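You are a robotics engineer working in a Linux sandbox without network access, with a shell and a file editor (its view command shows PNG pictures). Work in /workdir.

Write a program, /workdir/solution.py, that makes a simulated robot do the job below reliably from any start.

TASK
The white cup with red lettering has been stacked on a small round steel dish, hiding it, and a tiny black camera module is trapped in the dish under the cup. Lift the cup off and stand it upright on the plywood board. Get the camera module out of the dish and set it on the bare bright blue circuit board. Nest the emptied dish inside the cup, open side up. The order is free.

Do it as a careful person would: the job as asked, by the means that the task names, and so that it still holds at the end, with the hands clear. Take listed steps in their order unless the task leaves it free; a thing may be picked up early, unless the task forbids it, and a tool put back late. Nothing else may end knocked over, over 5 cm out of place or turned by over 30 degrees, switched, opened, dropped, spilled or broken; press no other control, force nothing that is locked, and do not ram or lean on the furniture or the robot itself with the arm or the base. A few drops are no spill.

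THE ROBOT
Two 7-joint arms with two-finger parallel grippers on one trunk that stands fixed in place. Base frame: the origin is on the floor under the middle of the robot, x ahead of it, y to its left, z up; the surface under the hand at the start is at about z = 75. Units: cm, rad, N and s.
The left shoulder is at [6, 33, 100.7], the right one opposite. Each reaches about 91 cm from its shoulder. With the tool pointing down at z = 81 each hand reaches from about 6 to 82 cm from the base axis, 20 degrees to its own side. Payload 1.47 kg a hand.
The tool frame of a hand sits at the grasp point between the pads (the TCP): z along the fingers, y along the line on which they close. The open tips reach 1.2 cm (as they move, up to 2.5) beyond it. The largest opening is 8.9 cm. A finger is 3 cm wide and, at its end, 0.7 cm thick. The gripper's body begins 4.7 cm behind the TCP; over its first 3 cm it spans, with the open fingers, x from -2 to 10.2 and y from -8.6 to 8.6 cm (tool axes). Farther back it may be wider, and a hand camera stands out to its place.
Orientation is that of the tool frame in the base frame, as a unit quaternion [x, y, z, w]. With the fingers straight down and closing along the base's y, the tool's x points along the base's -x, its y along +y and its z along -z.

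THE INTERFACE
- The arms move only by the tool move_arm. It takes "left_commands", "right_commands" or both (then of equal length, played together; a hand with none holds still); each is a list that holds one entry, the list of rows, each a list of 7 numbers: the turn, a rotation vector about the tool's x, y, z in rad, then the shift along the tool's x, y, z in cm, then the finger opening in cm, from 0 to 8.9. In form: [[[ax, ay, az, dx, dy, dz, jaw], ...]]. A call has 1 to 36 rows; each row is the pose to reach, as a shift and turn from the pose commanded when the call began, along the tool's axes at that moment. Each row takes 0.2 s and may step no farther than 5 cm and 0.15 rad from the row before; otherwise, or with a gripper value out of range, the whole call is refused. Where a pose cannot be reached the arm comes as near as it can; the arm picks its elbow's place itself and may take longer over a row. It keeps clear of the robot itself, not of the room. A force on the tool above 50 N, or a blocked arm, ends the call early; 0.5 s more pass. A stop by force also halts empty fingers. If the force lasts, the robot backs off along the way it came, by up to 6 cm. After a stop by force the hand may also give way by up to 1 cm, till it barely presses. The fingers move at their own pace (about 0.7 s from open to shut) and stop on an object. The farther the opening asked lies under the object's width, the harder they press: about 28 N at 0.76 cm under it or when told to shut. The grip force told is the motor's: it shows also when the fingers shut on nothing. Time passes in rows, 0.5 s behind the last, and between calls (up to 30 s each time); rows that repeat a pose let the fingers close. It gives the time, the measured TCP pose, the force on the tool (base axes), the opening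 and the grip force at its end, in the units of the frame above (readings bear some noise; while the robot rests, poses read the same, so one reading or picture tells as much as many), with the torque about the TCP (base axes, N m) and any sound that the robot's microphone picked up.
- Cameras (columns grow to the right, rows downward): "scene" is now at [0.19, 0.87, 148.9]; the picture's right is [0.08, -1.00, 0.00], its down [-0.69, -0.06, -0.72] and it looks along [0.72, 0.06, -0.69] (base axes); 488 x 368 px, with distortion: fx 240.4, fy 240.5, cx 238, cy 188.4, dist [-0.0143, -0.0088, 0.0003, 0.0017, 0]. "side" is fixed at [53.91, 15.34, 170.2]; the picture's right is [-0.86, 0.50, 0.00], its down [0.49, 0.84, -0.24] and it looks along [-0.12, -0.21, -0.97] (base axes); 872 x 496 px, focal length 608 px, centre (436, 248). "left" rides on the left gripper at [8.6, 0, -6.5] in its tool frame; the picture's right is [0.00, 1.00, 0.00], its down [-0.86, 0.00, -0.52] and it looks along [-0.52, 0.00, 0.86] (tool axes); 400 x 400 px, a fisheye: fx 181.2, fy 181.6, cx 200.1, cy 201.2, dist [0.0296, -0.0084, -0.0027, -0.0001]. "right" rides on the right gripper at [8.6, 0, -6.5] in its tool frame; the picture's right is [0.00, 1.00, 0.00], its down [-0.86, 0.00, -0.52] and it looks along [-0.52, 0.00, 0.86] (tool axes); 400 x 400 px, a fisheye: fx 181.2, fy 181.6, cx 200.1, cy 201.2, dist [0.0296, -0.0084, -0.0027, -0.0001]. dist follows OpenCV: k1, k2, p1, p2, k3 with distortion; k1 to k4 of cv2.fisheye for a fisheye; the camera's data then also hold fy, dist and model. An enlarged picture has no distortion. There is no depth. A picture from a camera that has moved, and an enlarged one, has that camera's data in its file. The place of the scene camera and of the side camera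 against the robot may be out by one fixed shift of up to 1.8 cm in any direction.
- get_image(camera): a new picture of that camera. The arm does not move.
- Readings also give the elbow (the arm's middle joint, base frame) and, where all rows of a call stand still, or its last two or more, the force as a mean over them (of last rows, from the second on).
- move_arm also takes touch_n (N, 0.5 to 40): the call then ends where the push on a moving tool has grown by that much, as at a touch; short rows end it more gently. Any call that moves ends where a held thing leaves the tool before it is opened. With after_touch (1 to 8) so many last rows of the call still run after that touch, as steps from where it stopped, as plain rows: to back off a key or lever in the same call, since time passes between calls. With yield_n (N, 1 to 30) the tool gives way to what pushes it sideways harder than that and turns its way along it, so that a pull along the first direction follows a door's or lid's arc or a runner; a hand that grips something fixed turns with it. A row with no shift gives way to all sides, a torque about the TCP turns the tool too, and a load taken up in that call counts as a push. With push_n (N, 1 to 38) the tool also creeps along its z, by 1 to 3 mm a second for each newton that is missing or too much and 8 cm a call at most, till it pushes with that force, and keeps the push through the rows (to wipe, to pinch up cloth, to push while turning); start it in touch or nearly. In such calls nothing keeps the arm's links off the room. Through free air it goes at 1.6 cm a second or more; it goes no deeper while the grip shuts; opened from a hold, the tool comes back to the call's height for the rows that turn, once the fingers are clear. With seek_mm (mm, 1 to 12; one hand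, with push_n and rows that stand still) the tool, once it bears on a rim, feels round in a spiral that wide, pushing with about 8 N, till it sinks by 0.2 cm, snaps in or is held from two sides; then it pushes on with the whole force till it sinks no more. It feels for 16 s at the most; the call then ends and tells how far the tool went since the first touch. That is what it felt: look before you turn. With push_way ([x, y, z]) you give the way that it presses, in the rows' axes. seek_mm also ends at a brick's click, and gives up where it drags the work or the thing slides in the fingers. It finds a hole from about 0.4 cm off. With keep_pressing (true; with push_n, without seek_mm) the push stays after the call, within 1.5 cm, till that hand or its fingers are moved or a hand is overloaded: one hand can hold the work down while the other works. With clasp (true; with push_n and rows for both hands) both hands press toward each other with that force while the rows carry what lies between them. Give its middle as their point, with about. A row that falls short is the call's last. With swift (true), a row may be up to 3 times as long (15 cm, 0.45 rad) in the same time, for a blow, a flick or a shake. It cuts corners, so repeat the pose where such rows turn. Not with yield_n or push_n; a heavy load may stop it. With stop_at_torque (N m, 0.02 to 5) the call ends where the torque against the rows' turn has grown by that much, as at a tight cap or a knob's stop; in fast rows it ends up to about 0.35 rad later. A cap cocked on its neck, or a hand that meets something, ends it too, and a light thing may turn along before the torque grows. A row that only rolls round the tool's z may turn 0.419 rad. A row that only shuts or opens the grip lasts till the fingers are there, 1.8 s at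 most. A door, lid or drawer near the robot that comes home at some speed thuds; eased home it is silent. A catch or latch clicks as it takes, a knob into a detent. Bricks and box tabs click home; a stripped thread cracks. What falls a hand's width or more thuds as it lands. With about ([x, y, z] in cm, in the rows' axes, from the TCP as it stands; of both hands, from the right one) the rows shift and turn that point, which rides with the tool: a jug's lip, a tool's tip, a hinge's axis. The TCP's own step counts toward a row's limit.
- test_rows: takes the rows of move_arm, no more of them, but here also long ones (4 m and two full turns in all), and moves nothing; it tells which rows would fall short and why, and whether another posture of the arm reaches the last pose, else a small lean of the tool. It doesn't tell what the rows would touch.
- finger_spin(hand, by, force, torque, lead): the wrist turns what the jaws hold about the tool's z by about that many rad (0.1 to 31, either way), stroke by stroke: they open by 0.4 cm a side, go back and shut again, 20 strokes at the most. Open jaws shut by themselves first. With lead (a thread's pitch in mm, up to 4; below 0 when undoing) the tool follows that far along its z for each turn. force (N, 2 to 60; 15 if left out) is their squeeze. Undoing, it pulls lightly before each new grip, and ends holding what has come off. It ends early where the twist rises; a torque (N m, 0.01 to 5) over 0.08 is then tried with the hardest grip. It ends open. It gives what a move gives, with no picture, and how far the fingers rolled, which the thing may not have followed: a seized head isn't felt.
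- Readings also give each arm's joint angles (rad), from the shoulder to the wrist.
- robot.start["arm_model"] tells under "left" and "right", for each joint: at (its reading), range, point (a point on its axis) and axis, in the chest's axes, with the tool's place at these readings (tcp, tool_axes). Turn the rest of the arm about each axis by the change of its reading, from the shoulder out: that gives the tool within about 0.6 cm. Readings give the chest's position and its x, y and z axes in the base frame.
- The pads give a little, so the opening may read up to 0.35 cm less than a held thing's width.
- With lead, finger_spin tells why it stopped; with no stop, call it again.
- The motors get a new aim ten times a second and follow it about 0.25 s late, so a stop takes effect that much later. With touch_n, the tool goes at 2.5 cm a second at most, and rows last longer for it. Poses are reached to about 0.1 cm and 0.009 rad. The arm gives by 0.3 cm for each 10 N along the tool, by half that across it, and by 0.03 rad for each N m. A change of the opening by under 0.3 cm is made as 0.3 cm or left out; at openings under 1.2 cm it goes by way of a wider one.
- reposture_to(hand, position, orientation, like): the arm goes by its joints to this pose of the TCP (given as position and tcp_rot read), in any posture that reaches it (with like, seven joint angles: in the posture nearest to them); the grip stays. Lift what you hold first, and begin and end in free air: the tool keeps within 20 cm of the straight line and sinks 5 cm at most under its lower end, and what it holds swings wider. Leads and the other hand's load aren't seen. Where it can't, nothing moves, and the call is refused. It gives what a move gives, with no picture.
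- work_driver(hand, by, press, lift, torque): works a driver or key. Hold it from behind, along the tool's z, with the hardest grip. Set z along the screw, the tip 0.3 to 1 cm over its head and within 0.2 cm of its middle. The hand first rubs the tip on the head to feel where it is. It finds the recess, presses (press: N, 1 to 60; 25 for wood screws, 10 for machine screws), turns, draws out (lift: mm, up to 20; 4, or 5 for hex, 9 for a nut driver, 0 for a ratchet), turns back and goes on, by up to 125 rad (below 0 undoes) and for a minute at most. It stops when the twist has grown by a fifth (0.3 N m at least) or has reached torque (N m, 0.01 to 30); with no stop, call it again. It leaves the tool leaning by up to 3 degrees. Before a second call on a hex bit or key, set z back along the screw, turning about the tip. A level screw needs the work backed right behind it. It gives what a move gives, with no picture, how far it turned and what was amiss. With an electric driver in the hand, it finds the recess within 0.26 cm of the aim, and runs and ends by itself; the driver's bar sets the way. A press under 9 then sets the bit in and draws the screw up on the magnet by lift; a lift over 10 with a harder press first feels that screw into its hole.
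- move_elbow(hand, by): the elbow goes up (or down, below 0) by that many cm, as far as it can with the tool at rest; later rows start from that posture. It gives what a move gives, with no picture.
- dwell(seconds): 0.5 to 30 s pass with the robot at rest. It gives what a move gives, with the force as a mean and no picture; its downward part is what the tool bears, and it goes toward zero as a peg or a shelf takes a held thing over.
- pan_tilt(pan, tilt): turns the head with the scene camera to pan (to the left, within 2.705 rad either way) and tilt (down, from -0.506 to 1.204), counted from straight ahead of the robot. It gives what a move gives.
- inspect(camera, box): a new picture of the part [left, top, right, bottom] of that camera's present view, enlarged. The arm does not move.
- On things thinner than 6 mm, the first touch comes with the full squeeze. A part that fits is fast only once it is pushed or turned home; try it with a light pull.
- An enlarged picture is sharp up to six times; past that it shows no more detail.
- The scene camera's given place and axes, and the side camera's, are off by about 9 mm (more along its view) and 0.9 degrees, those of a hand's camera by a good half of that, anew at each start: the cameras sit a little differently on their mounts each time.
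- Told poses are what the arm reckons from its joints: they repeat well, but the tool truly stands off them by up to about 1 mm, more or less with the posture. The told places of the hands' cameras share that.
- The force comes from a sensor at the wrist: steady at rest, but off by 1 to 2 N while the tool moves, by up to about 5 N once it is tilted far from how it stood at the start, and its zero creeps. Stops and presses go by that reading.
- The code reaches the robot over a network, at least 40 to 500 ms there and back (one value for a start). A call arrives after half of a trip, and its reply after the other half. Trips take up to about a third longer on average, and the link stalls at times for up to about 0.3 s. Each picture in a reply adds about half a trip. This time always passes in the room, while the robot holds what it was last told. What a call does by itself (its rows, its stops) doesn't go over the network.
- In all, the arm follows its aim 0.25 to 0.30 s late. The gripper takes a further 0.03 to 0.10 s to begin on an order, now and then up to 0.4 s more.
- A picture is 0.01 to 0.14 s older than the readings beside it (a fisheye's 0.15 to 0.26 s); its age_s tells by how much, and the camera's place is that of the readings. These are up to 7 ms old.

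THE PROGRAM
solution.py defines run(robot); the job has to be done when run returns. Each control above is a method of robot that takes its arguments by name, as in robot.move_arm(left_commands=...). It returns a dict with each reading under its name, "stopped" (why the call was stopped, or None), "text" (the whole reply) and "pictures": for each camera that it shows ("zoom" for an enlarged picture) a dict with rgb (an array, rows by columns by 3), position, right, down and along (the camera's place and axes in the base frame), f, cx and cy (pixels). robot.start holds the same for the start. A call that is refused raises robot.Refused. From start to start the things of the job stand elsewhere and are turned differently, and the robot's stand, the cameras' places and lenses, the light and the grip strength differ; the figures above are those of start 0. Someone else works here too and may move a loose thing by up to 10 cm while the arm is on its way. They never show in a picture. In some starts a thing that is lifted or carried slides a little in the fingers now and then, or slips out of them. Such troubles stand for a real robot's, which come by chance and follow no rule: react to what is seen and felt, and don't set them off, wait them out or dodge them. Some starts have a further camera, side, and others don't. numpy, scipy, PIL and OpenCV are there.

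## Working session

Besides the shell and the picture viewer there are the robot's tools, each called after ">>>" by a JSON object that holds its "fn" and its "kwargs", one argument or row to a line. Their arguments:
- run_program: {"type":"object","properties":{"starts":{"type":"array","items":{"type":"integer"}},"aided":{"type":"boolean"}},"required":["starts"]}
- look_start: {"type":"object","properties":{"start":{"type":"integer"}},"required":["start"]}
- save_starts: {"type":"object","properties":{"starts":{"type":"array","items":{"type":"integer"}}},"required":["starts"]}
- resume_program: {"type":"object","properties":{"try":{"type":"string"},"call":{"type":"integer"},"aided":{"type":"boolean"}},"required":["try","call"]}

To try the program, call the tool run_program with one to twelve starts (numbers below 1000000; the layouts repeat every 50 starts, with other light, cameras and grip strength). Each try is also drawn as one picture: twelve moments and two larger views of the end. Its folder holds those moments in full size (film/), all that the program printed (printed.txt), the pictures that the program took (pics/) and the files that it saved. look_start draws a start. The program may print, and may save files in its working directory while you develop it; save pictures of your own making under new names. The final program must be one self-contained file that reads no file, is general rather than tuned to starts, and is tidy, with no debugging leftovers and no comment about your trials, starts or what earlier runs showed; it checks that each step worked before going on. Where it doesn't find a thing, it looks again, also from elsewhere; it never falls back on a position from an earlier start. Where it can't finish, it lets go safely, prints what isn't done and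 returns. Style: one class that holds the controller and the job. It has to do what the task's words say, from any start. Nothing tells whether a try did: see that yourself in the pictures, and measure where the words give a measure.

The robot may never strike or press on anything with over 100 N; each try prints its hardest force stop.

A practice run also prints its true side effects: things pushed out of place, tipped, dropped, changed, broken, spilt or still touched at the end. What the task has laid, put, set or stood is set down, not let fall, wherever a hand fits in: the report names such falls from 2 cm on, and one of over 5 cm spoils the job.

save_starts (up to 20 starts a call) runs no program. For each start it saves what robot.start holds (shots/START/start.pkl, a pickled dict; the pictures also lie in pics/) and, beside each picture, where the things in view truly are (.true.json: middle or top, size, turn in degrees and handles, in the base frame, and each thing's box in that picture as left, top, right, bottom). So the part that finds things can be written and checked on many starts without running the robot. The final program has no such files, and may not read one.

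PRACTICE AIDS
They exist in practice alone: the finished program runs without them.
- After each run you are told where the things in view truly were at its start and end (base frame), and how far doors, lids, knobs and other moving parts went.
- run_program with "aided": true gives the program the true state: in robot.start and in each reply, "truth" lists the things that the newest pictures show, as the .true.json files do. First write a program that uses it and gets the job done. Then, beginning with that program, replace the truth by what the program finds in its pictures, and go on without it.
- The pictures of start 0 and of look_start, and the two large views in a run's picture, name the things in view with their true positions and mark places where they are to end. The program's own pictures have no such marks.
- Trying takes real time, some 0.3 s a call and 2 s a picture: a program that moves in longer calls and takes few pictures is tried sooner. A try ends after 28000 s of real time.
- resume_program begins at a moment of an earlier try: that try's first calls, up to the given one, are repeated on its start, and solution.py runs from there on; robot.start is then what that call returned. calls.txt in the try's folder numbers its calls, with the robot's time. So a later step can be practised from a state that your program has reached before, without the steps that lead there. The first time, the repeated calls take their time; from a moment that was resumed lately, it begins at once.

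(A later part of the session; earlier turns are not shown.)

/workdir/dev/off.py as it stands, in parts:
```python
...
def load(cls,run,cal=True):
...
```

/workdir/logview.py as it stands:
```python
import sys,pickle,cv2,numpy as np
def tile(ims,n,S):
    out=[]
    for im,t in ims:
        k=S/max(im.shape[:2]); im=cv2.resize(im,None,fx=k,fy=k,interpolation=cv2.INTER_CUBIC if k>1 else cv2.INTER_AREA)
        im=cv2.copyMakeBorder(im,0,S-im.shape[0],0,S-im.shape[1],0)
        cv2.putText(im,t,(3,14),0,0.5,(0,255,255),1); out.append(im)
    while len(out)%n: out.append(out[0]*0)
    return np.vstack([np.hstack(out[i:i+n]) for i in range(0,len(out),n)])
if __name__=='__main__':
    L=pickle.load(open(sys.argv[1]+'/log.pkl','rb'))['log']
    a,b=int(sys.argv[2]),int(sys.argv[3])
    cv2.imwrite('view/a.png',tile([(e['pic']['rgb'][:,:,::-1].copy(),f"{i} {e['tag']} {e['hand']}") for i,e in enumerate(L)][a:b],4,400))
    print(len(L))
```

View /workdir/view/a.png

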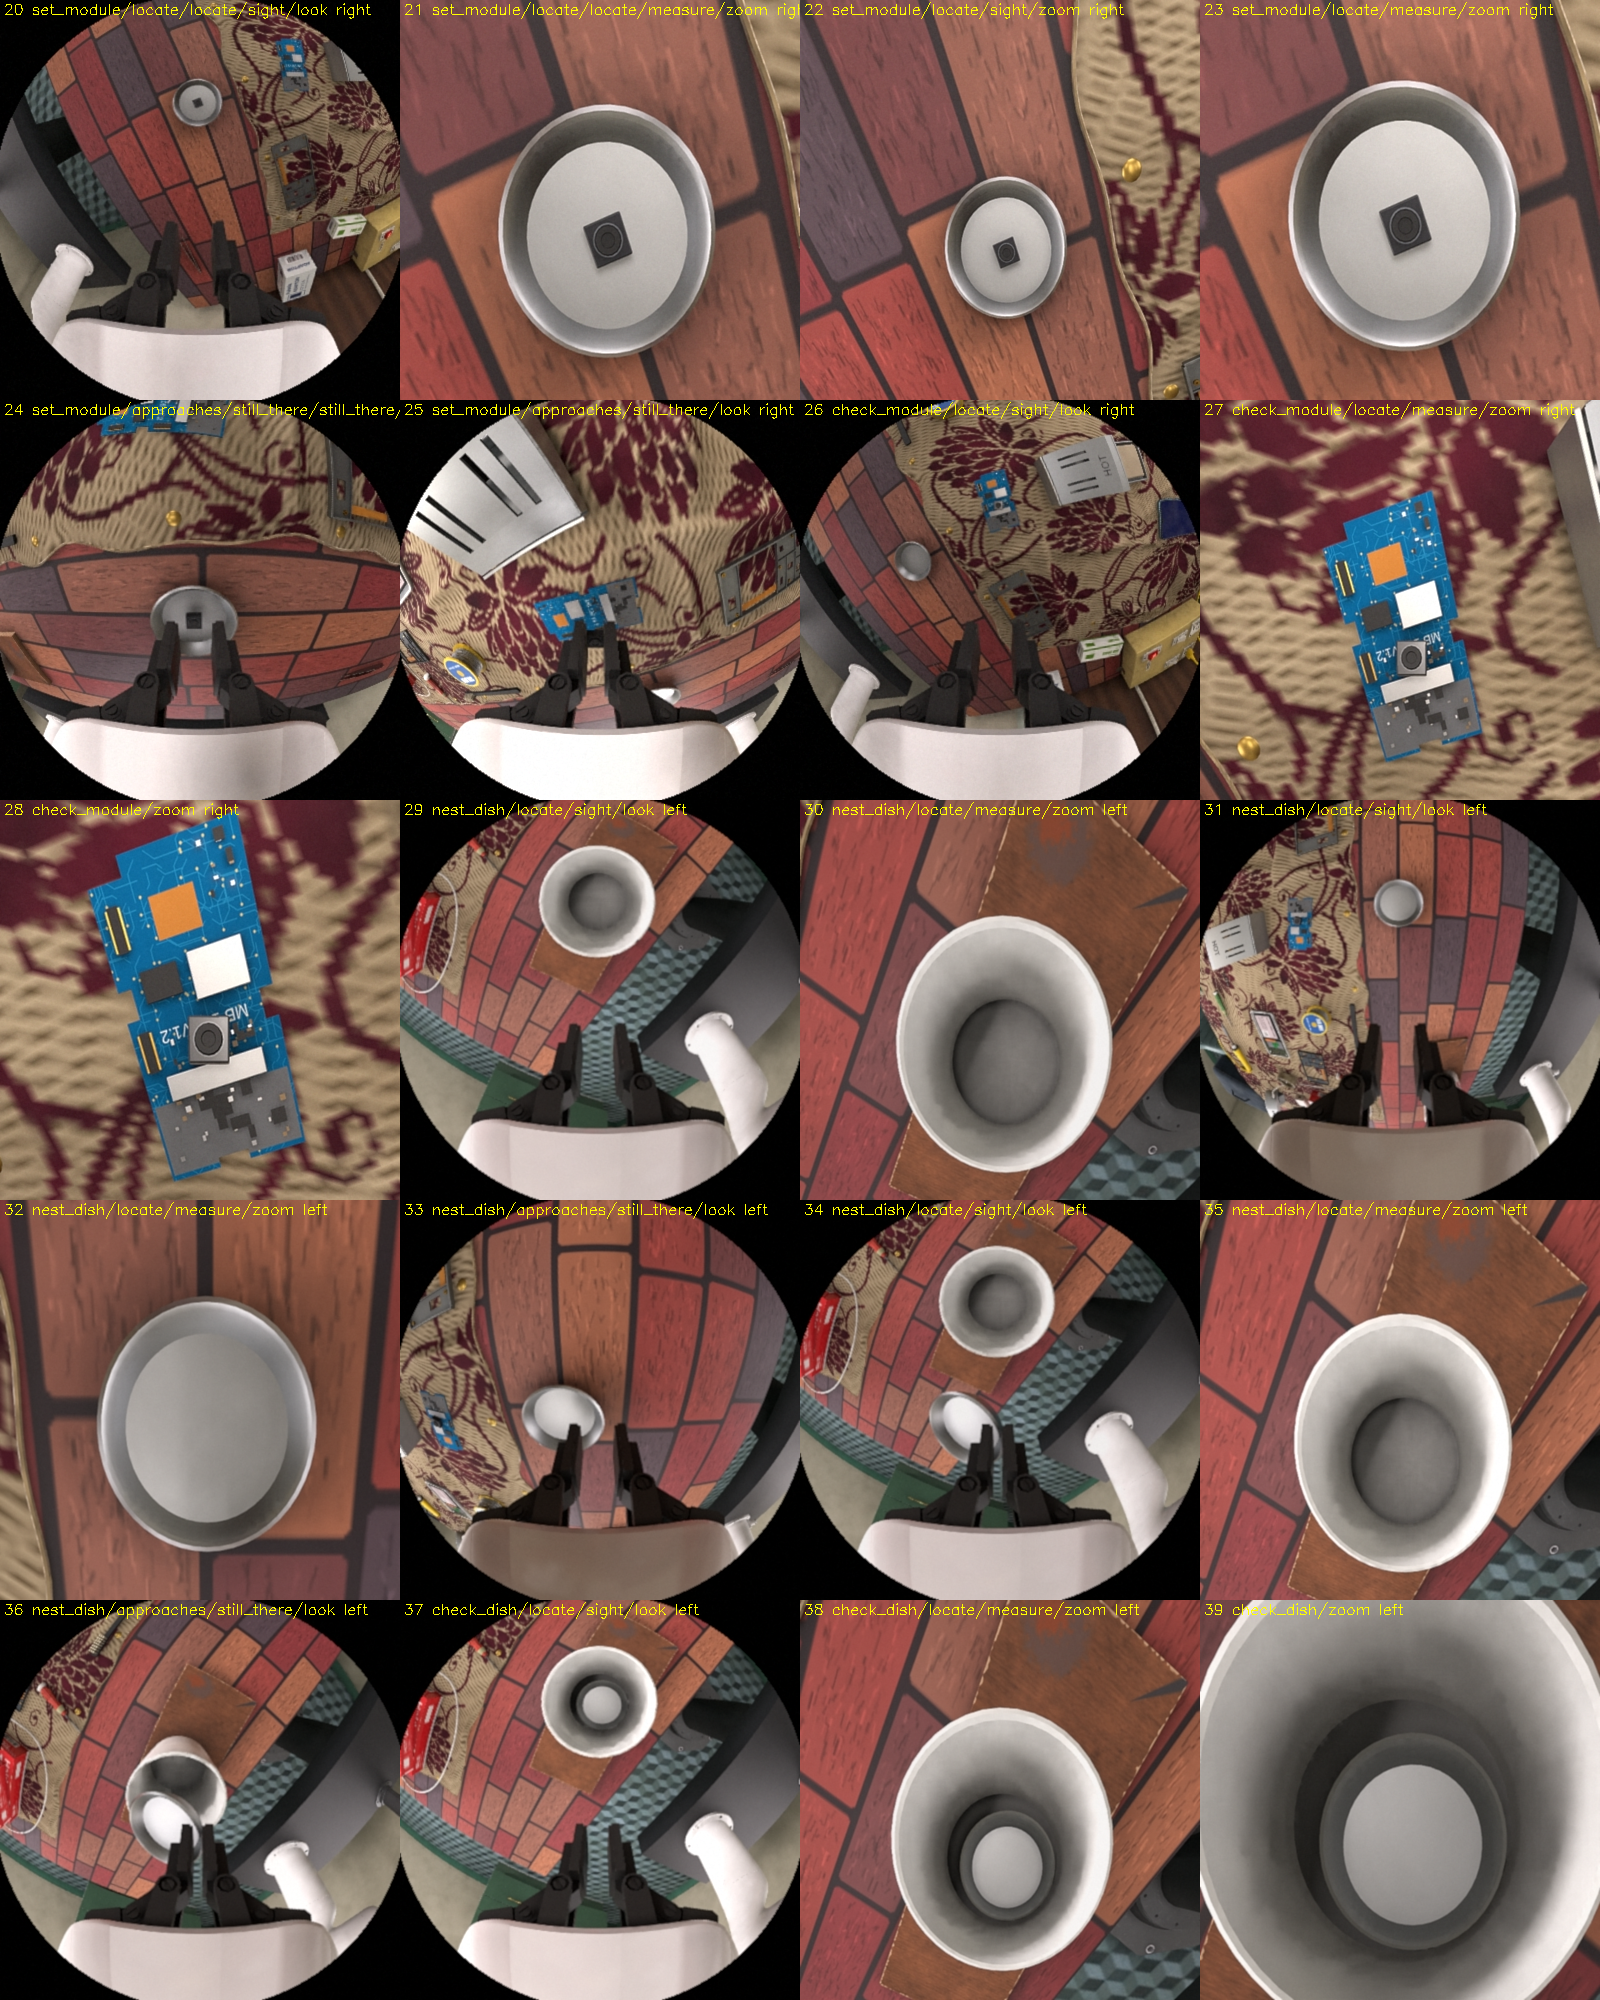

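>>> {"fn": "run_program", "kwargs": {
  "starts": [374,102,720,730,734,704,739,741,710,733,708,747]
}}

```text
start 374: the program ran to its end; ended at 266 s after 148 calls; force stops 0; side effects: none; picture: runs/016_start374/film.png
truly, at the start (base frame, cm): white tool cup middle [41.8, -12.0, 81.7], turned 90.0 degrees; plywood work board middle [30.5, 24.7, 75.4], turned 97.0 degrees; blue main board middle [71.8, -1.7, 75.1], turned 99.0 degrees; tweezers leg middle [30.3, -40.0, 75.4], turned to -0.0 degrees (shut 0.0, open 5.0); steel tweezers middle [29.7, -39.0, 75.4], turned 90.0 degrees; pale phone mid-frame middle [54.0, -28.0, 75.3], turned 95.0 degrees
truly, at the end (base frame, cm): white tool cup middle [30.6, 24.9, 81.2], turned 130.0 degrees; plywood work board middle [30.5, 24.7, 75.4], turned 97.0 degrees; blue main board middle [71.8, -1.7, 75.1], turned 99.0 degrees; steel parts dish middle [30.0, 24.9, 77.0], turned 114.0 degrees; tweezers leg middle [30.3, -40.0, 75.4], turned to -0.0 degrees (shut 0.0, open 5.0); steel tweezers middle [29.7, -39.0, 75.4], turned 90.0 degrees; white adaptor box middle [51.5, -55.0, 78.0], turned 86.0 degrees; red glue box middle [62.5, 46.0, 81.0], turned 95.0 degrees; pale phone mid-frame middle [54.0, -28.0, 75.3], turned 95.0 degrees; red screwdriver middle [52.5, 27.5, 75.6], turned 160.0 degrees
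truly, parts that move: tweezers leg turns from 0 (shut) to 5 (open) degrees: -0 at the start, -0 to -0 on the way, -0 at the end; phone quieter key slides from 0 (shut) to 1 (open) mm: -0 at the start, -0 to -0 on the way, -0 at the end; phone power key slides from 0 (shut) to 1 (open) mm: -0 at the start, -0 to -0 on the way, -0 at the end
6.2   0.  ] #49
   CIRCLE check_cup/locate/measure 1.00 [30.7  25.   86.45  0.  ] #50
138 t=253.4 check_module/locate/sight/hover/travel r [68.88, -9.82, 95.02] q=0.3,0.1,-0.8 F=[0.4, -0.1, 0.3] op=1.41 
   SPOT check_module/locate/sight blue board 0.55 [71.89 -1.66 75.3   3.3 ] #51
   SPOT check_module/locate/measure blue board 0.63 [71.89 -1.71 75.3   3.3 ] #52
142 t=258.3 check_dish/locate/sight/hover/travel r [33.85, 17.08, 94.86] q=0.7,0.4,-0.8 F=[0.5, -0.1, 0.0] op=1.41 
143 t=259.6 check_dish/locate/sight/hover/travel/settle r [33.86, 17.06, 94.96] q=0.7,0.4,-0.8 F=[0.4, -0.1, 0.2] op=1.41 
   SPOT check_dish/locate/sight cup 1.00 [30.7 25.  86.2  0. ] #54
   CIRCLE check_dish/locate/measure 1.00 [30.7  25.01 86.44  0.  ] #55
   CIRCLE check_dish 1.00 [30.07 24.98 77.63  0.  ] #56
147 t=265.1 park/travel r [34.13, -42.13, 111.94] q=0.1,-0.3,-0.6 F=[0.3, -0.1, 0.3] op=1.41 
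148 t=266.4 park/travel/settle r [33.97, -41.97, 112.02] q=0.1,-0.2,-0.6 F=[0.4, 0.0, 0.4] op=1.41 
Done.

start 102: the program ran to its end; ended at 442 s after 303 calls; force stops 0; side effects: parts dish tipped; picture: runs/016_start102/film.png
truly, at the start (base frame, cm): white tool cup middle [46.8, -12.0, 81.7], turned 90.0 degrees; plywood work board middle [38.8, 28.7, 75.4], turned 81.0 degrees; blue main board middle [50.8, -22.9, 75.1], turned -2.0 degrees; black board brush middle [55.5, 11.5, 75.8], turned 87.0 degrees
truly, at the end (base frame, cm): white tool cup middle [38.8, 28.7, 81.2], turned 132.0 degrees; plywood work board middle [38.8, 28.7, 75.4], turned 81.0 degrees; camera module middle [50.8, -22.4, 75.5], turned 103.0 degrees; blue main board middle [50.8, -22.8, 75.1], turned -2.0 degrees; steel parts dish middle [39.1, 11.3, 75.7], turned 4.0 degrees; steel tweezers middle [34.7, -39.0, 75.4], turned 90.0 degrees; tweezers leg middle [35.3, -40.0, 75.4], turned to -0.0 degrees (shut 0.0, open 5.0); white adaptor box middle [56.5, -55.0, 78.0], turned 86.0 degrees
truly, parts that move: tweezers leg turns from 0 (shut) to 5 (open) degrees: -0 at the start, -0 to -0 on the way, -0 at the end; red main switch turns from -12 (shut) to 12 (open) degrees: 12 at the start, 12 to 12 on the way, 12 at the end; right socket switch turns from -12 (shut) to 12 (open) degrees: -12 at the start, -12 to -12 on the way, -12 at the end; far board screw turns from 0 (shut) to 360 (open) degrees: 0 at the start, 0 to 0 on the way, 0 at the end; left socket switch turns from -12 (shut) to 12 (open) degrees: -12 at the start, -12 to -12 on the way, -12 at the end
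e/sight/hover/travel r [69.3, -25.11, 95.02] q=0.0,0.1,-0.8 F=[-0.1, -0.1, 0.0] op=2.19 
   SPOT nest_dish/locate/sight dish 0.52 [71.41 -7.36 75.2   0.  ] #122
296 t=431.0 nest_dish/locate/measure/hover/travel r [67.89, -15.22, 95.04] q=0.2,0.2,-0.8 F=[0.3, -0.2, -0.3] op=2.19 
   CIRCLE nest_dish/locate/measure 0.74 [71.42 -7.59 69.99  0.  ] #123
298 t=433.9 nest_dish/locate/sight/hover/travel r [68.01, 1.8, 95.04] q=0.4,0.1,0.0 F=[0.4, -0.2, -0.2] op=2.19 
   SPOT nest_dish/locate/sight dish 0.55 [76.88 10.47 76.4   0.  ] #124
300 t=436.0 nest_dish/locate/measure/hover/travel r [73.02, 8.18, 95.05] q=0.5,0.1,0.1 F=[0.1, -0.4, -0.1] op=2.19 
   CIRCLE nest_dish/locate/measure 0.47 [76.76 10.51 76.    0.  ] #125
Trouble: the dish is nowhere to be seen.
302 t=440.8 park/travel r [34.08, -42.13, 111.87] q=0.0,-0.2,-0.6 F=[0.2, -0.1, -0.3] op=2.19 
303 t=442.1 park/travel/settle r [34.04, -41.98, 111.99] q=0.0,-0.2,-0.6 F=[0.4, -0.2, -0.3] op=2.19 
Not done: the dish nested in the cup.

start 720: the program ran to its end; ended at 240 s after 107 calls; force stops 0; side effects: none; picture: runs/016_start720/film.png
truly, at the start (base frame, cm): white tool cup middle [51.8, -12.0, 81.7], turned 90.0 degrees; plywood work board middle [47.9, 9.5, 75.4], turned -82.0 degrees; blue main board middle [81.3, 3.2, 75.3], turned -92.0 degrees; steel tweezers middle [39.7, -39.0, 75.4], turned 90.0 degrees; tweezers leg middle [40.3, -40.0, 75.4], turned to -0.0 degrees (shut 0.0, open 5.0); black board brush middle [60.5, 11.5, 75.8], turned 87.0 degrees
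truly, at the end (base frame, cm): white tool cup middle [51.8, -12.0, 81.7], turned 90.0 degrees; plywood work board middle [47.9, 9.5, 75.4], turned -82.0 degrees; blue main board middle [81.3, 3.2, 75.3], turned -92.0 degrees; steel tweezers middle [39.7, -39.0, 75.4], turned 90.0 degrees; tweezers leg middle [40.3, -40.0, 75.4], turned to -0.0 degrees (shut 0.0, open 5.0)
truly, parts that move: tweezers leg turns from 0 (shut) to 5 (open) degrees: -0 at the start, -0 to -0 on the way, -0 at the end
 [34.01, 42.0, 112.04] q=0.4,-0.4,-0.5 F=[-0.5, 0.2, -0.3] op=0.0 
96 t=217.6 survey/travel r [43.08, -25.17, 104.46] q=1.4,-0.9,-1.8 F=[0.1, 0.1, 0.3] op=0.0 
97 t=219.6 survey/travel/raise_elbow r [43.1, -25.19, 104.41] q=0.5,-0.2,-2.2 F=[0.3, -0.2, 0.1] op=0.0 
98 t=221.0 survey/travel/settle r [43.1, -25.09, 104.62] q=0.5,-0.2,-2.2 F=[0.3, -0.1, 0.0] op=0.0 
100 t=224.1 survey/travel r [52.15, -14.71, 100.57] q=0.5,-0.1,-1.2 F=[0.0, -0.1, 0.3] op=0.0 
102 t=228.1 survey/travel r [61.41, -11.74, 98.49] q=0.5,-0.2,0.1 F=[0.1, 0.1, 0.1] op=0.0 
104 t=232.2 survey/travel r [47.14, -17.73, 95.59] q=0.6,-0.3,1.6 F=[0.3, 0.2, 0.3] op=0.0 
Trouble: the views of the right camera do not agree.
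106 t=237.0 park/travel r [34.06, -41.97, 112.0] q=0.8,-0.6,-0.2 F=[0.2, 0.1, 0.0] op=0.0 
107 t=239.4 park/travel/raise_elbow r [34.07, -41.93, 112.0] q=-0.5,0.1,-0.9 F=[0.2, 0.2, 0.3] op=0.0 
Not done: the cup standing on the plywood; the camera module on the blue board; the dish nested in the cup.

start 730: the program ran to its end; ended at 268 s after 153 calls; force stops 0; side effects: none; picture: runs/016_start730/film.png
truly, at the start (base frame, cm): white tool cup middle [51.8, -17.0, 81.7], turned 90.0 degrees; plywood work board middle [43.6, 29.5, 75.4], turned 122.0 degrees; blue main board middle [83.9, -5.0, 75.1], turned -177.0 degrees; black board brush middle [60.5, 6.5, 75.8], turned 87.0 degrees
truly, at the end (base frame, cm): white tool cup middle [43.5, 29.4, 81.2], turned 134.0 degrees; plywood work board middle [43.6, 29.5, 75.4], turned 122.0 degrees; blue main board middle [83.9, -5.0, 75.1], turned -177.0 degrees; steel parts dish middle [42.9, 29.5, 77.0], turned 134.0 degrees; steel tweezers middle [39.7, -44.0, 75.4], turned 90.0 degrees; tweezers leg middle [40.3, -45.0, 75.4], turned to -0.0 degrees (shut 0.0, open 5.0)
truly, parts that move: tweezers leg turns from 0 (shut) to 5 (open) degrees: -0 at the start, -0 to -0 on the way, -0 at the end
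.0,0.6,0.3 F=[-0.3, -0.1, -0.3] op=2.2 
143 t=255.8 check_module/locate/sight/hover/travel/raise_elbow r [79.47, -6.63, 95.02] q=0.3,0.1,0.0 F=[0.0, -0.1, 0.3] op=2.2 
   SPOT check_module/locate/sight blue board 0.54 [83.92 -4.64 75.3   4.71] #51
   SPOT check_module/locate/measure blue board 0.64 [83.75 -5.14 75.3   4.76] #52
147 t=261.3 check_dish/take_hand_for/take/park/travel r [33.74, -41.82, 111.78] q=-0.0,-0.2,-0.7 F=[-0.1, 0.0, -0.4] op=2.2 
148 t=262.6 check_dish/take_hand_for/take/park/travel/settle r [34.03, -41.94, 111.97] q=-0.0,-0.2,-0.7 F=[-0.2, -0.1, -0.4] op=2.2 
149 t=264.8 check_dish/locate/sight/hover/travel l [37.88, 36.11, 95.0] q=0.4,-0.4,-0.8 F=[-0.3, 0.1, 0.0] op=1.4 
   SPOT check_dish/locate/sight cup 1.00 [43.39 29.53 86.2   0.  ] #54
   CIRCLE check_dish/locate/measure 1.00 [43.4  29.51 86.4   0.  ] #55
   CIRCLE check_dish 1.00 [42.81 29.61 77.61  0.  ] #56
153 t=267.8 park/travel l [33.9, 41.97, 111.98] q=0.2,-0.3,-0.5 F=[-0.3, 0.0, -0.3] op=1.4 
Done.

start 734: the program ran to its end; ended at 115 s after 53 calls; force stops 0; side effects: none; picture: runs/016_start734/film.png
truly, at the start (base frame, cm): white tool cup middle [46.8, -12.0, 81.7], turned 90.0 degrees; plywood work board middle [36.0, 4.4, 75.4], turned -92.0 degrees; blue main board middle [79.2, 2.7, 75.2], turned -99.0 degrees; steel tweezers middle [34.7, -39.0, 75.4], turned 90.0 degrees; tweezers leg middle [35.3, -40.0, 75.4], turned to -0.0 degrees (shut 0.0, open 5.0); black board brush middle [55.5, 11.5, 75.8], turned 87.0 degrees
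truly, at the end (base frame, cm): white tool cup middle [46.8, -12.0, 81.7], turned 90.0 degrees; plywood work board middle [36.0, 4.4, 75.4], turned -92.0 degrees; blue main board middle [79.2, 2.7, 75.2], turned -99.0 degrees; steel tweezers middle [34.7, -39.0, 75.4], turned 90.0 degrees; tweezers leg middle [35.3, -40.0, 75.4], turned to -0.0 degrees (shut 0.0, open 5.0); white adaptor box middle [56.5, -55.0, 78.0], turned 86.0 degrees
truly, parts that move: tweezers leg turns from 0 (shut) to 5 (open) degrees: -0 at the start, -0 to -0 on the way, -0 at the end
5 survey/travel l [43.95, 23.27, 102.21] q=0.5,-0.2,-1.2 F=[0.0, -0.1, -0.2] op=0.0 
42 t=94.3 survey/travel l [42.9, 25.09, 104.57] q=0.6,-0.4,-2.2 F=[0.4, 0.1, -0.1] op=0.0 
44 t=97.4 survey/travel l [52.11, 14.55, 100.47] q=0.6,-0.2,-1.2 F=[0.0, -0.1, -0.2] op=0.0 
46 t=101.3 survey/travel l [61.6, 11.7, 98.58] q=0.7,-0.4,0.1 F=[0.1, -0.3, -0.1] op=0.0 
48 t=105.2 survey/travel l [47.3, 17.96, 95.41] q=0.8,-0.5,1.6 F=[0.0, 0.1, -0.1] op=0.0 
49 t=106.5 survey/travel/settle l [47.17, 17.88, 95.51] q=0.8,-0.5,1.6 F=[-0.2, -0.1, 0.0] op=0.0 
Trouble: the views of the left camera do not agree.
51 t=111.3 park/travel l [34.02, 41.94, 112.18] q=1.0,-0.7,-0.1 F=[0.2, 0.3, 0.0] op=0.0 
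52 t=113.3 park/travel/raise_elbow l [34.04, 41.89, 112.18] q=0.0,-0.2,-0.6 F=[0.2, -0.3, 0.2] op=0.0 
53 t=114.7 park/travel/settle l [33.94, 42.01, 112.0] q=0.0,-0.2,-0.6 F=[-0.1, 0.0, -0.2] op=0.0 
Not done: the cup standing on the plywood; the camera module on the blue board; the dish nested in the cup.

start 704: the program ran to its end; ended at 302 s after 193 calls; force stops 0; side effects: none; picture: runs/016_start704/film.png
truly, at the start (base frame, cm): white tool cup middle [51.8, -12.0, 81.7], turned 90.0 degrees; plywood work board middle [41.5, 26.4, 75.4], turned 96.0 degrees; blue main board middle [67.4, -10.1, 75.1], turned 171.0 degrees; steel tweezers middle [39.7, -39.0, 75.4], turned 90.0 degrees; tweezers leg middle [40.3, -40.0, 75.4], turned to -0.0 degrees (shut 0.0, open 5.0)
truly, at the end (base frame, cm): white tool cup middle [41.5, 26.0, 81.2], turned 124.0 degrees; plywood work board middle [41.5, 26.4, 75.4], turned 96.0 degrees; blue main board middle [67.4, -10.2, 75.1], turned 171.0 degrees; steel parts dish middle [40.8, 25.6, 77.0], turned 123.0 degrees; steel tweezers middle [39.7, -39.0, 75.4], turned 90.0 degrees; tweezers leg middle [40.3, -40.0, 75.4], turned to -0.0 degrees (shut 0.0, open 5.0)
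truly, parts that move: tweezers leg turns from 0 (shut) to 5 (open) degrees: -0 at the start, -0 to -0 on the way, -0 at the end; red main switch turns from -12 (shut) to 12 (open) degrees: 12 at the start, 12 to 12 on the way, 12 at the end
4] q=0.0,-0.2,-0.6 F=[0.3, -0.2, -0.2] op=1.4 
183 t=292.0 check_module/locate/sight/hover/travel r [63.97, -18.11, 95.02] q=0.1,0.2,-0.8 F=[-0.3, 0.0, 0.2] op=2.2 
   SPOT check_module/locate/sight blue board 0.55 [ 67.5  -10.06  75.3    4.56] #61
   SPOT check_module/locate/measure blue board 0.62 [ 67.5  -10.23  75.3    4.56] #62
187 t=296.1 check_dish/take_hand_for/take/park/travel r [33.95, -42.0, 111.88] q=-0.2,-0.1,-0.8 F=[-0.4, 0.0, 0.0] op=2.2 
188 t=297.4 check_dish/take_hand_for/take/park/travel/settle r [34.04, -42.0, 111.99] q=-0.2,-0.1,-0.7 F=[0.2, 0.0, 0.2] op=2.2 
189 t=299.4 check_dish/locate/sight/hover/travel l [36.64, 33.04, 94.93] q=0.2,-0.2,-0.9 F=[0.1, 0.0, 0.0] op=1.4 
   SPOT check_dish/locate/sight cup 1.00 [41.36 25.96 86.2   0.  ] #64
   CIRCLE check_dish/locate/measure 1.00 [41.31 25.94 86.44  0.  ] #65
   CIRCLE check_dish 1.00 [40.67 25.59 77.62  0.  ] #66
193 t=302.2 park/travel l [33.97, 42.06, 112.05] q=0.0,-0.2,-0.6 F=[0.1, -0.1, -0.2] op=1.4 
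Done.

start 739: the program ran to its end; ended at 315 s after 182 calls; force stops 0; side effects: camera module was dropped, not set down; picture: runs/016_start739/film.png
truly, at the start (base frame, cm): white tool cup middle [41.8, -17.0, 81.7], turned 90.0 degrees; plywood work board middle [31.6, 26.2, 75.4], turned 141.0 degrees; blue main board middle [73.1, -5.3, 75.1], turned 165.0 degrees; steel parts dish middle [41.8, -17.0, 75.7], turned 90.0 degrees; black board brush middle [50.5, 6.5, 75.8], turned 87.0 degrees; red screwdriver middle [52.5, 22.5, 75.6], turned 160.0 degrees; solder reel middle [59.0, 2.5, 76.3], turned 90.0 degrees; pale phone mid-frame middle [54.0, -33.0, 75.3], turned 95.0 degrees; tweezers leg middle [30.3, -45.0, 75.4], turned to -0.0 degrees (shut 0.0, open 5.0); steel tweezers middle [29.7, -44.0, 75.4], turned 90.0 degrees; dark phone mid-frame middle [64.0, 19.5, 75.3], turned 82.0 degrees
truly, at the end (base frame, cm): white tool cup middle [31.8, 26.2, 81.2], turned 120.0 degrees; plywood work board middle [31.6, 26.2, 75.4], turned 141.0 degrees; camera module middle [86.3, -5.6, 75.4], turned 164.0 degrees; blue main board middle [73.1, -5.3, 75.1], turned 165.0 degrees; steel parts dish middle [31.5, 25.6, 77.0], turned 163.0 degrees; tweezers leg middle [30.3, -45.0, 75.4], turned to -0.0 degrees (shut 0.0, open 5.0); steel tweezers middle [29.7, -44.0, 75.4], turned 90.0 degrees; red glue box middle [62.5, 41.0, 81.0], turned 95.0 degrees; white adaptor box middle [51.5, -60.0, 78.0], turned 86.0 degrees; pale phone mid-frame middle [54.0, -33.0, 75.3], turned 95.0 degrees
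truly, parts that move: tweezers leg turns from 0 (shut) to 5 (open) degrees: -0 at the start, -0 to -0 on the way, -0 at the end; phone louder key slides from 0 (shut) to 1 (open) mm: -0 at the start, -0 to -0 on the way, -0 at the end; far board screw turns from 0 (shut) to 360 (open) degrees: 0 at the start, 0 to 0 on the way, 0 at the end; red main switch turns from -12 (shut) to 12 (open) degrees: 12 at the start, 12 to 12 on the way, 12 at the end
0.00 [70.34 -8.33 76.1   0.79] #66
174 t=299.8 check_module/locate/sight/hover/travel r [69.5, -23.33, 95.01] q=0.2,-0.1,-0.9 F=[-0.5, -0.1, 0.1] op=0.0 
   SPOT check_module/locate/sight camera module 0.39 [ 72.65 -15.29  76.1    1.31] #67
Trouble: the camera module is nowhere to be seen.
176 t=303.5 check_dish/take_hand_for/take/park/travel r [34.06, -42.07, 112.23] q=0.0,-0.2,-0.6 F=[-0.5, 0.1, -0.1] op=0.0 
177 t=304.8 check_dish/take_hand_for/take/park/travel/settle r [34.06, -41.9, 111.98] q=0.0,-0.2,-0.6 F=[-0.4, -0.1, 0.1] op=0.0 
178 t=309.3 check_dish/locate/sight/hover/travel l [38.3, 32.38, 94.96] q=0.1,-0.0,-2.3 F=[-0.1, 0.1, 0.0] op=1.41 
   SPOT check_dish/locate/sight cup 1.00 [31.86 26.3  86.2   0.  ] #68
   CIRCLE check_dish/locate/measure 1.00 [31.84 26.35 86.37  0.  ] #69
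   CIRCLE check_dish 1.00 [31.57 25.76 77.55  0.  ] #70
182 t=314.5 park/travel l [33.99, 42.03, 112.01] q=-0.4,0.1,-0.8 F=[0.1, 0.4, -0.1] op=1.41 
Not done: the camera module on the blue board.

start 741: the program ran to its end; ended at 547 s after 430 calls; force stops 0; side effects: none; picture: runs/016_start741/film.png
truly, at the start (base frame, cm): white tool cup middle [46.8, -17.0, 81.7], turned 90.0 degrees; plywood work board middle [32.5, 2.0, 75.4], turned -101.0 degrees; blue main board middle [73.6, -22.7, 75.1], turned 86.0 degrees; tweezers leg middle [35.3, -45.0, 75.4], turned to -0.0 degrees (shut 0.0, open 5.0); steel tweezers middle [34.7, -44.0, 75.4], turned 90.0 degrees; pale phone mid-frame middle [59.0, -33.0, 75.3], turned 95.0 degrees; black board brush middle [55.5, 6.5, 75.8], turned 87.0 degrees; white adaptor box middle [56.5, -60.0, 78.0], turned 86.0 degrees
truly, at the end (base frame, cm): white tool cup middle [31.5, -3.0, 81.2], turned 146.0 degrees; plywood work board middle [32.5, 2.0, 75.4], turned -101.0 degrees; blue main board middle [73.5, -22.6, 75.1], turned 85.0 degrees; steel parts dish middle [31.5, -3.1, 77.0], turned 120.0 degrees; steel tweezers middle [34.7, -44.0, 75.4], turned 90.0 degrees; tweezers leg middle [35.3, -45.0, 75.4], turned to -0.0 degrees (shut 0.0, open 5.0); white adaptor box middle [56.5, -60.0, 78.0], turned 86.0 degrees
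truly, parts that move: tweezers leg turns from 0 (shut) to 5 (open) degrees: -0 at the start, -0 to -0 on the way, -0 at the end; phone louder key slides from 0 (shut) to 1 (open) mm: -0 at the start, -0 to -0 on the way, -0 at the end; red main switch turns from -12 (shut) to 12 (open) degrees: 12 at the start, 12 to 12 on the way, 12 at the end; right socket switch turns from -12 (shut) to 12 (open) degrees: -12 at the start, -12 to -12 on the way, -12 at the end; phone power key slides from 0 (shut) to 1 (open) mm: -0 at the start, -0 to -0 on the way, -0 at the end
.9] q=0.2,-0.3,-1.0 F=[0.5, 0.0, -0.2] op=2.48 
   SPOT check_module/locate/sight blue board 0.54 [ 73.66 -22.61  75.3    3.04] #161
   SPOT check_module/locate/measure blue board 0.61 [ 73.55 -22.61  75.3    3.04] #162
423 t=539.5 check_dish/locate/sight/hover/travel r [32.38, -11.53, 94.96] q=0.7,0.0,-1.0 F=[0.4, 0.0, -0.1] op=2.48 
424 t=540.8 check_dish/locate/sight/hover/travel/settle r [32.37, -11.68, 94.98] q=0.7,0.0,-1.0 F=[0.4, 0.0, 0.0] op=2.48 
   SPOT check_dish/locate/sight cup 1.00 [31.59 -2.98 86.2   0.  ] #164
   CIRCLE check_dish/locate/measure 1.00 [31.58 -3.01 86.52  0.  ] #165
   CIRCLE check_dish 1.00 [31.56 -3.14 77.66  0.  ] #166
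428 t=544.4 park/travel r [34.08, -41.96, 112.17] q=0.1,-0.3,-0.6 F=[0.5, -0.1, 0.0] op=2.48 
429 t=545.6 park/travel/settle r [34.11, -41.96, 111.97] q=0.1,-0.3,-0.6 F=[0.3, 0.0, 0.0] op=2.48 
430 t=546.9 park/travel/settle r [33.97, -42.01, 111.98] q=0.1,-0.3,-0.6 F=[0.3, 0.1, -0.2] op=2.48 
Not done: the cup standing on the plywood.

start 710: the program ran to its end; ended at 624 s after 457 calls; force stops 0; side effects: none; picture: runs/016_start710/film.png
truly, at the start (base frame, cm): white tool cup middle [51.8, -12.0, 81.7], turned 90.0 degrees; plywood work board middle [40.8, 9.1, 75.4], turned -171.0 degrees; blue main board middle [41.2, -5.5, 75.1], turned 40.0 degrees; steel tweezers middle [39.7, -39.0, 75.4], turned 90.0 degrees; tweezers leg middle [40.3, -40.0, 75.4], turned to -0.0 degrees (shut 0.0, open 5.0); black board brush middle [60.5, 11.5, 75.8], turned 87.0 degrees; solder reel middle [69.0, 7.5, 76.3], turned 90.0 degrees
truly, at the end (base frame, cm): white tool cup middle [36.2, 8.4, 81.2], turned 118.0 degrees; plywood work board middle [40.8, 9.1, 75.4], turned -171.0 degrees; camera module middle [40.9, -5.1, 75.5], turned 113.0 degrees; blue main board middle [41.2, -5.4, 75.1], turned 40.0 degrees; steel parts dish middle [35.6, 8.1, 77.0], turned 121.0 degrees; steel tweezers middle [39.7, -39.0, 75.4], turned 90.0 degrees; tweezers leg middle [40.3, -40.0, 75.4], turned to -0.0 degrees (shut 0.0, open 5.0)
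truly, parts that move: tweezers leg turns from 0 (shut) to 5 (open) degrees: -0 at the start, -0 to -0 on the way, -0 at the end; far board screw turns from 0 (shut) to 360 (open) degrees: 0 at the start, 0 to 0 on the way, 0 at the end; red main switch turns from -12 (shut) to 12 (open) degrees: 12 at the start, 12 to 12 on the way, 12 at the end; phone quieter key slides from 0 (shut) to 1 (open) mm: -0 at the start, -0 to -0 on the way, -0 at the end; phone power key slides from 0 (shut) to 1 (open) mm: -0 at the start, -0 to -0 on the way, -0 at the end; right socket switch turns from -12 (shut) to 12 (open) degrees: -12 at the start, -12 to -12 on the way, -12 at the end
.0 F=[-0.5, -0.1, 0.0] op=2.18 
449 t=612.1 nest_dish/locate/sight/hover/travel/settle r [69.27, -25.33, 95.04] q=0.3,-0.3,-1.0 F=[-0.3, 0.0, 0.0] op=2.18 
   SPOT nest_dish/locate/sight dish 0.53 [77.6 -7.5 75.2  0. ] #181
451 t=614.8 nest_dish/locate/measure/hover/travel r [69.34, -10.39, 94.97] q=0.5,-0.3,-0.1 F=[-0.2, 0.0, 0.1] op=2.18 
   CIRCLE nest_dish/locate/measure 0.70 [77.62 -8.05 72.75  0.  ] #182
453 t=617.0 nest_dish/locate/sight/hover/travel r [68.02, 1.72, 95.07] q=0.7,-0.3,-0.1 F=[-0.3, 0.0, 0.0] op=2.18 
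   SPOT nest_dish/locate/sight dish 0.58 [81.62 10.47 77.3   0.  ] #183
455 t=619.0 nest_dish/locate/measure/hover/travel r [74.49, 6.35, 94.95] q=0.7,-0.3,-0.1 F=[-0.2, 0.1, 0.1] op=2.18 
   CIRCLE nest_dish/locate/measure 0.44 [81.76 10.57 76.27  0.  ] #184
Trouble: the dish is nowhere to be seen.
457 t=623.8 park/travel r [33.92, -42.03, 111.98] q=0.5,-0.5,-0.4 F=[-0.4, 0.0, 0.1] op=2.18 
Not done: the camera module on the blue board; the dish nested in the cup.

start 733: the program ran to its end; ended at 197 s after 130 calls; force stops 0; side effects: none; picture: runs/016_start733/film.png
truly, at the start (base frame, cm): white tool cup middle [41.8, -17.0, 81.7], turned 90.0 degrees; plywood work board middle [27.4, -3.2, 75.4], turned -76.0 degrees; blue main board middle [41.6, -6.9, 75.1], turned -145.0 degrees; pale phone mid-frame middle [54.0, -33.0, 75.3], turned 95.0 degrees; tweezers leg middle [30.3, -45.0, 75.4], turned to -0.0 degrees (shut 0.0, open 5.0); steel tweezers middle [29.7, -44.0, 75.4], turned 90.0 degrees; black board brush middle [50.5, 6.5, 75.8], turned 87.0 degrees
truly, at the end (base frame, cm): white tool cup middle [26.4, 1.8, 81.2], turned 130.0 degrees; plywood work board middle [27.4, -3.2, 75.4], turned -76.0 degrees; camera module middle [42.0, -7.5, 75.5], turned 125.0 degrees; blue main board middle [41.7, -7.0, 75.1], turned -145.0 degrees; steel parts dish middle [25.8, 1.4, 77.0], turned 123.0 degrees; tweezers leg middle [30.3, -45.0, 75.4], turned to -0.0 degrees (shut 0.0, open 5.0); steel tweezers middle [29.7, -44.0, 75.4], turned 90.0 degrees; red glue box middle [62.5, 41.0, 81.0], turned 95.0 degrees; white adaptor box middle [51.5, -60.0, 78.0], turned 86.0 degrees; pale phone mid-frame middle [54.0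, -33.0, 75.3], turned 95.0 degrees
truly, parts that move: tweezers leg turns from 0 (shut) to 5 (open) degrees: -0 at the start, -0 to -0 on the way, -0 at the end; phone quieter key slides from 0 (shut) to 1 (open) mm: -0 at the start, -0 to -0 on the way, -0 at the end
measure plywood 0.66 [27.53 -3.27 75.9   1.78] #43
119 t=187.3 check_cup/locate/sight/hover/travel r [28.6, -6.77, 94.99] q=0.8,0.1,-1.0 F=[0.1, -0.4, 0.1] op=1.4 
   SPOT check_cup/locate/sight cup 1.00 [26.47  1.7  86.2   0.  ] #44
   CIRCLE check_cup/locate/measure 1.00 [26.46  1.76 86.55  0.  ] #45
122 t=189.8 check_module/locate/sight/hover/travel r [40.34, -15.94, 94.98] q=0.5,-0.1,-0.9 F=[-0.1, -0.2, -0.1] op=1.4 
   SPOT check_module/locate/sight blue board 0.54 [41.72 -7.07 75.3   5.34] #46
   SPOT check_module/locate/measure blue board 0.56 [41.78 -7.13 75.3   5.34] #47
126 t=192.7 check_dish/locate/sight/hover/travel r [28.52, -6.67, 95.02] q=0.8,0.1,-1.0 F=[0.0, -0.2, 0.1] op=1.4 
   SPOT check_dish/locate/sight cup 1.00 [26.46  1.76 86.2   0.  ] #49
   CIRCLE check_dish/locate/measure 1.00 [26.43  1.77 86.55  0.  ] #50
   CIRCLE check_dish 1.00 [25.95  1.34 77.75  0.  ] #51
130 t=196.9 park/travel r [34.02, -42.04, 112.03] q=0.2,-0.3,-0.6 F=[0.1, -0.3, 0.1] op=1.4 
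Done.

start 708: the program ran to its end; ended at 232 s after 123 calls; force stops 0; side effects: none; picture: runs/016_start708/film.png
truly, at the start (base frame, cm): white tool cup middle [41.8, -17.0, 81.7], turned 90.0 degrees; plywood work board middle [36.1, 30.1, 75.4], turned -78.0 degrees; blue main board middle [56.1, -5.5, 75.1], turned -82.0 degrees; black board brush middle [50.5, 6.5, 75.8], turned 87.0 degrees; pale phone mid-frame middle [54.0, -33.0, 75.3], turned 95.0 degrees; solder reel middle [59.0, 2.5, 76.3], turned 90.0 degrees; red screwdriver middle [52.5, 22.5, 75.6], turned 160.0 degrees; tweezers leg middle [30.3, -45.0, 75.4], turned to -0.0 degrees (shut 0.0, open 5.0); steel tweezers middle [29.7, -44.0, 75.4], turned 90.0 degrees; iron stand middle [73.3, -15.3, 79.2], turned 90.0 degrees
truly, at the end (base frame, cm): white tool cup middle [35.9, 30.1, 81.2], turned 138.0 degrees; plywood work board middle [36.1, 30.1, 75.4], turned -78.0 degrees; camera module middle [56.6, -5.3, 75.6], turned 157.0 degrees; blue main board middle [56.1, -5.5, 75.1], turned -82.0 degrees; steel parts dish middle [35.6, 30.1, 77.0], turned 156.0 degrees; tweezers leg middle [30.3, -45.0, 75.4], turned to -0.0 degrees (shut 0.0, open 5.0); steel tweezers middle [29.7, -44.0, 75.4], turned 90.0 degrees; red glue box middle [62.5, 41.0, 81.0], turned 95.0 degrees; white adaptor box middle [51.5, -60.0, 78.0], turned 86.0 degrees; pale phone mid-frame middle [54.0, -33.0, 75.3], turned 95.0 degrees
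truly, parts that move: tweezers leg turns from 0 (shut) to 5 (open) degrees: -0 at the start, -0 to -0 on the way, -0 at the end; phone quieter key slides from 0 (shut) to 1 (open) mm: -0 at the start, -0 to -0 on the way, -0 at the end; far board screw turns from 0 (shut) to 360 (open) degrees: 0 at the start, 0 to 0 on the way, 0 at the end
asure plywood 0.88 [35.97 30.2  75.9   1.78] #41
   SPOT check_cup/locate/sight cup 1.00 [35.78 30.19 86.2   0.  ] #42
   CIRCLE check_cup/locate/measure 1.00 [35.78 30.19 86.41  0.  ] #43
114 t=220.5 check_module/locate/sight/hover/travel l [54.92, 2.92, 95.05] q=0.6,-0.1,-0.9 F=[0.1, 0.0, 0.4] op=1.4 
   SPOT check_module/locate/sight blue board 0.56 [56.05 -5.28 75.3   0.16] #44
   SPOT check_module/locate/measure blue board 0.64 [56.05 -5.28 75.3   0.16] #45
118 t=226.0 check_dish/locate/sight/hover/travel l [30.48, 36.65, 94.76] q=0.3,-0.3,-0.8 F=[0.1, -0.2, 0.2] op=1.4 
119 t=227.5 check_dish/locate/sight/hover/travel/settle l [30.5, 36.54, 95.0] q=0.3,-0.3,-0.8 F=[0.2, -0.1, 0.3] op=1.4 
   SPOT check_dish/locate/sight cup 1.00 [35.78 30.19 86.2   0.  ] #47
   CIRCLE check_dish/locate/measure 1.00 [35.81 30.19 86.43  0.  ] #48
   CIRCLE check_dish 1.00 [35.44 30.14 77.67  0.  ] #49
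123 t=231.6 park/travel l [33.96, 42.0, 112.02] q=0.2,-0.3,-0.6 F=[0.1, -0.2, 0.4] op=1.4 
Done.

start 747: the program ran to its end; ended at 104 s after 52 calls; force stops 0; side effects: none; picture: runs/016_start747/film.png
truly, at the start (base frame, cm): white tool cup middle [41.8, -7.0, 81.7], turned 90.0 degrees; plywood work board middle [32.8, 36.4, 75.4], turned -107.0 degrees; blue main board middle [31.3, 0.0, 75.1], turned -93.0 degrees; black board brush middle [50.5, 16.5, 75.8], turned 87.0 degrees; solder reel middle [59.0, 12.5, 76.3], turned 90.0 degrees; red screwdriver middle [52.5, 32.5, 75.6], turned 160.0 degrees
truly, at the end (base frame, cm): white tool cup middle [41.8, -7.0, 81.7], turned 90.0 degrees; plywood work board middle [32.8, 36.4, 75.4], turned -107.0 degrees; blue main board middle [31.3, 0.0, 75.1], turned -93.0 degrees; tweezers leg middle [30.3, -35.0, 75.4], turned to -0.0 degrees (shut 0.0, open 5.0); steel tweezers middle [29.7, -34.0, 75.4], turned 90.0 degrees; white adaptor box middle [51.5, -50.0, 78.0], turned 86.0 degrees; red glue box middle [62.5, 51.0, 81.0], turned 95.0 degrees; red screwdriver middle [52.5, 32.5, 75.6], turned 160.0 degrees
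truly, parts that move: tweezers leg turns from 0 (shut) to 5 (open) degrees: -0 at the start, -0 to -0 on the way, -0 at the end
=0.5,-0.1,1.6 F=[-0.3, 0.1, -0.3] op=0.0 
Trouble: the views of the left camera do not agree.
41 t=84.8 survey/travel l [44.04, 23.23, 102.33] q=0.7,-0.4,-1.2 F=[-0.1, -0.1, -0.1] op=0.0 
42 t=87.4 survey/travel l [42.79, 25.06, 104.56] q=0.9,-0.5,-2.1 F=[-0.3, 0.3, -0.3] op=0.0 
44 t=90.1 survey/travel l [52.16, 14.51, 100.55] q=0.8,-0.5,-1.2 F=[0.0, 0.3, 0.0] op=0.0 
46 t=93.6 survey/travel l [61.68, 11.64, 98.6] q=0.8,-0.6,0.0 F=[-0.1, 0.0, 0.1] op=0.0 
47 t=95.2 survey/travel/raise_elbow l [61.66, 11.6, 98.65] q=0.3,0.1,0.2 F=[-0.2, 0.0, -0.2] op=0.0 
49 t=98.7 survey/travel l [47.22, 17.92, 95.5] q=0.4,-0.0,1.6 F=[0.1, -0.2, -0.2] op=0.0 
Trouble: the views of the left camera do not agree.
51 t=103.0 park/travel l [34.0, 42.21, 111.9] q=0.5,-0.5,-0.4 F=[0.1, -0.2, -0.1] op=0.0 
52 t=104.2 park/travel/settle l [34.04, 41.9, 112.02] q=0.5,-0.5,-0.4 F=[-0.1, 0.5, 0.1] op=0.0 
Not done: the cup standing on the plywood; the camera module on the blue board; the dish nested in the cup.
```

```bash
cd /workdir; for d in runs/016_*; do echo "== $d"; grep -E "Trouble|MOUNT|Done|Not done|While|Stopped|elbow stays" $d/printed.txt | cut -c1-140 | uniq -c | head -14; done
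```

```text
== runs/016_start102
      1    MOUNT [ 0.11  0.2  -0.27 -0.01  0.   -0.  ]
      1    MOUNT [ 0.29  0.1   0.2   0.   -0.01 -0.  ]
      1 Trouble: the dish is not in the fingers.
      1 Trouble: the arm falls short.
      2 Trouble: the dish is nowhere to be seen.
      1 Not done: the dish nested in the cup.
== runs/016_start374
      1    MOUNT [-0.05  0.47 -0.07  0.01 -0.    0.01]
      1    MOUNT [ 0.33  0.64 -0.73 -0.01  0.    0.  ]
      1 Done.
== runs/016_start704
      1    MOUNT [ 0.44 -0.2   0.62 -0.   -0.    0.01]
      1    MOUNT [-0.33  0.54 -0.08 -0.    0.01  0.01]
      3 Trouble: the dish is not in the fingers.
      1 Done.
== runs/016_start708
      1    MOUNT [ 0.69  0.33 -1.54 -0.01  0.01  0.01]
      1    MOUNT [ 0.01  0.54 -0.45 -0.    0.01 -0.  ]
      1 Done.
== runs/016_start710
      1    MOUNT [-0.15  0.59 -0.74 -0.01  0.   -0.  ]
      1    MOUNT [ 0.12 -0.45 -0.45  0.   -0.01 -0.01]
      2 Trouble: the blue board is nowhere to be seen.
      1 Trouble: the dish is nowhere to be seen.
      1 Not done: the camera module on the blue board; the dish nested in the cup.
== runs/016_start720
      1    MOUNT [ 0.05 -0.17 -0.73  0.   -0.   -0.01]
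      1 Trouble: the views of the right camera do not agree.
      1    MOUNT [ 0.15 -0.03 -0.73  0.01 -0.01 -0.  ]
      1 Trouble: the views of the right camera do not agree.
      1    MOUNT [ 0.07 -0.16 -0.75  0.01 -0.   -0.01]
      1 Trouble: the views of the right camera do not agree.
      1    MOUNT [ 0.13 -0.07 -0.83  0.01 -0.   -0.  ]
      1 Trouble: the views of the right camera do not agree.
      1    MOUNT [-0.04 -0.1  -0.73  0.01 -0.   -0.  ]
      1 Trouble: the views of the right camera do not agree.
      1 Not done: the cup standing on the plywood; the camera module on the blue board; the dish nested in the cup.
== runs/016_start730
      1    MOUNT [-0.01  0.2   0.13 -0.    0.01  0.  ]
      1    MOUNT [-1.21  0.06  0.54 -0.01 -0.   -0.01]
      1 Trouble: the dish is not in the fingers.
      1 Done.
== runs/016_start733
      1    MOUNT [ 0.78 -0.26 -1.19  0.   -0.01 -0.01]
      1    MOUNT [ 0.23  0.64 -0.87 -0.    0.01  0.01]
      1 Done.
== runs/016_start734
      5 Trouble: the views of the left camera do not agree.
      1 Not done: the cup standing on the plywood; the camera module on the blue board; the dish nested in the cup.
== runs/016_start739
      1    MOUNT [-0.28  0.14 -0.8   0.    0.    0.  ]
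      1    MOUNT [ 0.57  0.79 -0.17  0.01 -0.01 -0.  ]
      1 Trouble: the cup is not in the fingers.
      1 Trouble: the camera module is not in the fingers.
      2 Trouble: the camera module is nowhere to be seen.
      1 Not done: the camera module on the blue board.
== runs/016_start741
      1    MOUNT [ 0.29  0.1  -0.28  0.01  0.   -0.01]
      1    MOUNT [-0.74  0.08  0.05 -0.    0.01  0.01]
      1 Not done: the cup standing on the plywood.
== runs/016_start747
      5 Trouble: the views of the left camera do not agree.
      1 Not done: the cup standing on the plywood; the camera module on the blue board; the dish nested in the cup.
```

```bash
cd /workdir; cat dev/off.py | head -60; python3 - <<'E'
import pickle,cv2,numpy as np
from logview import tile
ims=[]
for s,a in ((720,4),(734,0),(747,0)):
    L=pickle.load(open(f'runs/016_start{s}/log.pkl','rb'))['log']
    ims+=[(e['pic']['rgb'][:,:,::-1].copy(),f"{s} {e['hand']}") for e in L[a:a+4]]
cv2.imwrite('view/a.png',tile(ims,4,400))
E
```

```text
import sys,pickle,glob,numpy as np,cv2,os
sys.path.insert(0,'/workdir'); sys.path.insert(0,'/workdir/dev')
from scipy.spatial.transform import Rotation
from logview import tile
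CUP,PLY,BLUE,DISH,MOD='white tool cup','plywood work board','blue main board','steel parts dish','camera module'
RUNS=sorted(glob.glob('/workdir/runs/01[12]_*'))
def load(cls,run,cal=True):
    d=pickle.load(open(run+'/log.pkl','rb')); s=cls.__new__(cls)
    s.nominal={h:(L['position'],L['axes']) for h,L in d['lens'].items()}
    s.mount={h:np.zeros(6) for h in d['lens']}
    V=[]
    for e in d['log']:
        v=dict(e['pic']); v.update(rgb=v['rgb'].astype(np.float32),hand=e['hand'],tcp=np.array(e['pose'][0]),rotation=Rotation.from_quat(e['pose'][1]),opening=e['opening'],tag=e['tag'],truth=e['truth'],held=None)
        V.append(v)
    if cal and os.path.exists(run+'/mount.pkl'): s.mount=pickle.load(open(run+'/mount.pkl','rb'))
    return s,V
def T(v,n): return np.array(v['truth'][n]['centre'])
def u8(a): return np.clip(a,0,255).astype(np.uint8)
def bgr(a):
    a=u8(a); a=np.dstack([a]*3) if a.ndim==2 else a[:,:,::-1]
    return np.ascontiguousarray(a[::-1,::-1])
def show(ims,n,S,name='a'): cv2.imwrite(f'/workdir/view/{name}.png',tile([(bgr(a),t) for a,t in ims],n,S))
```

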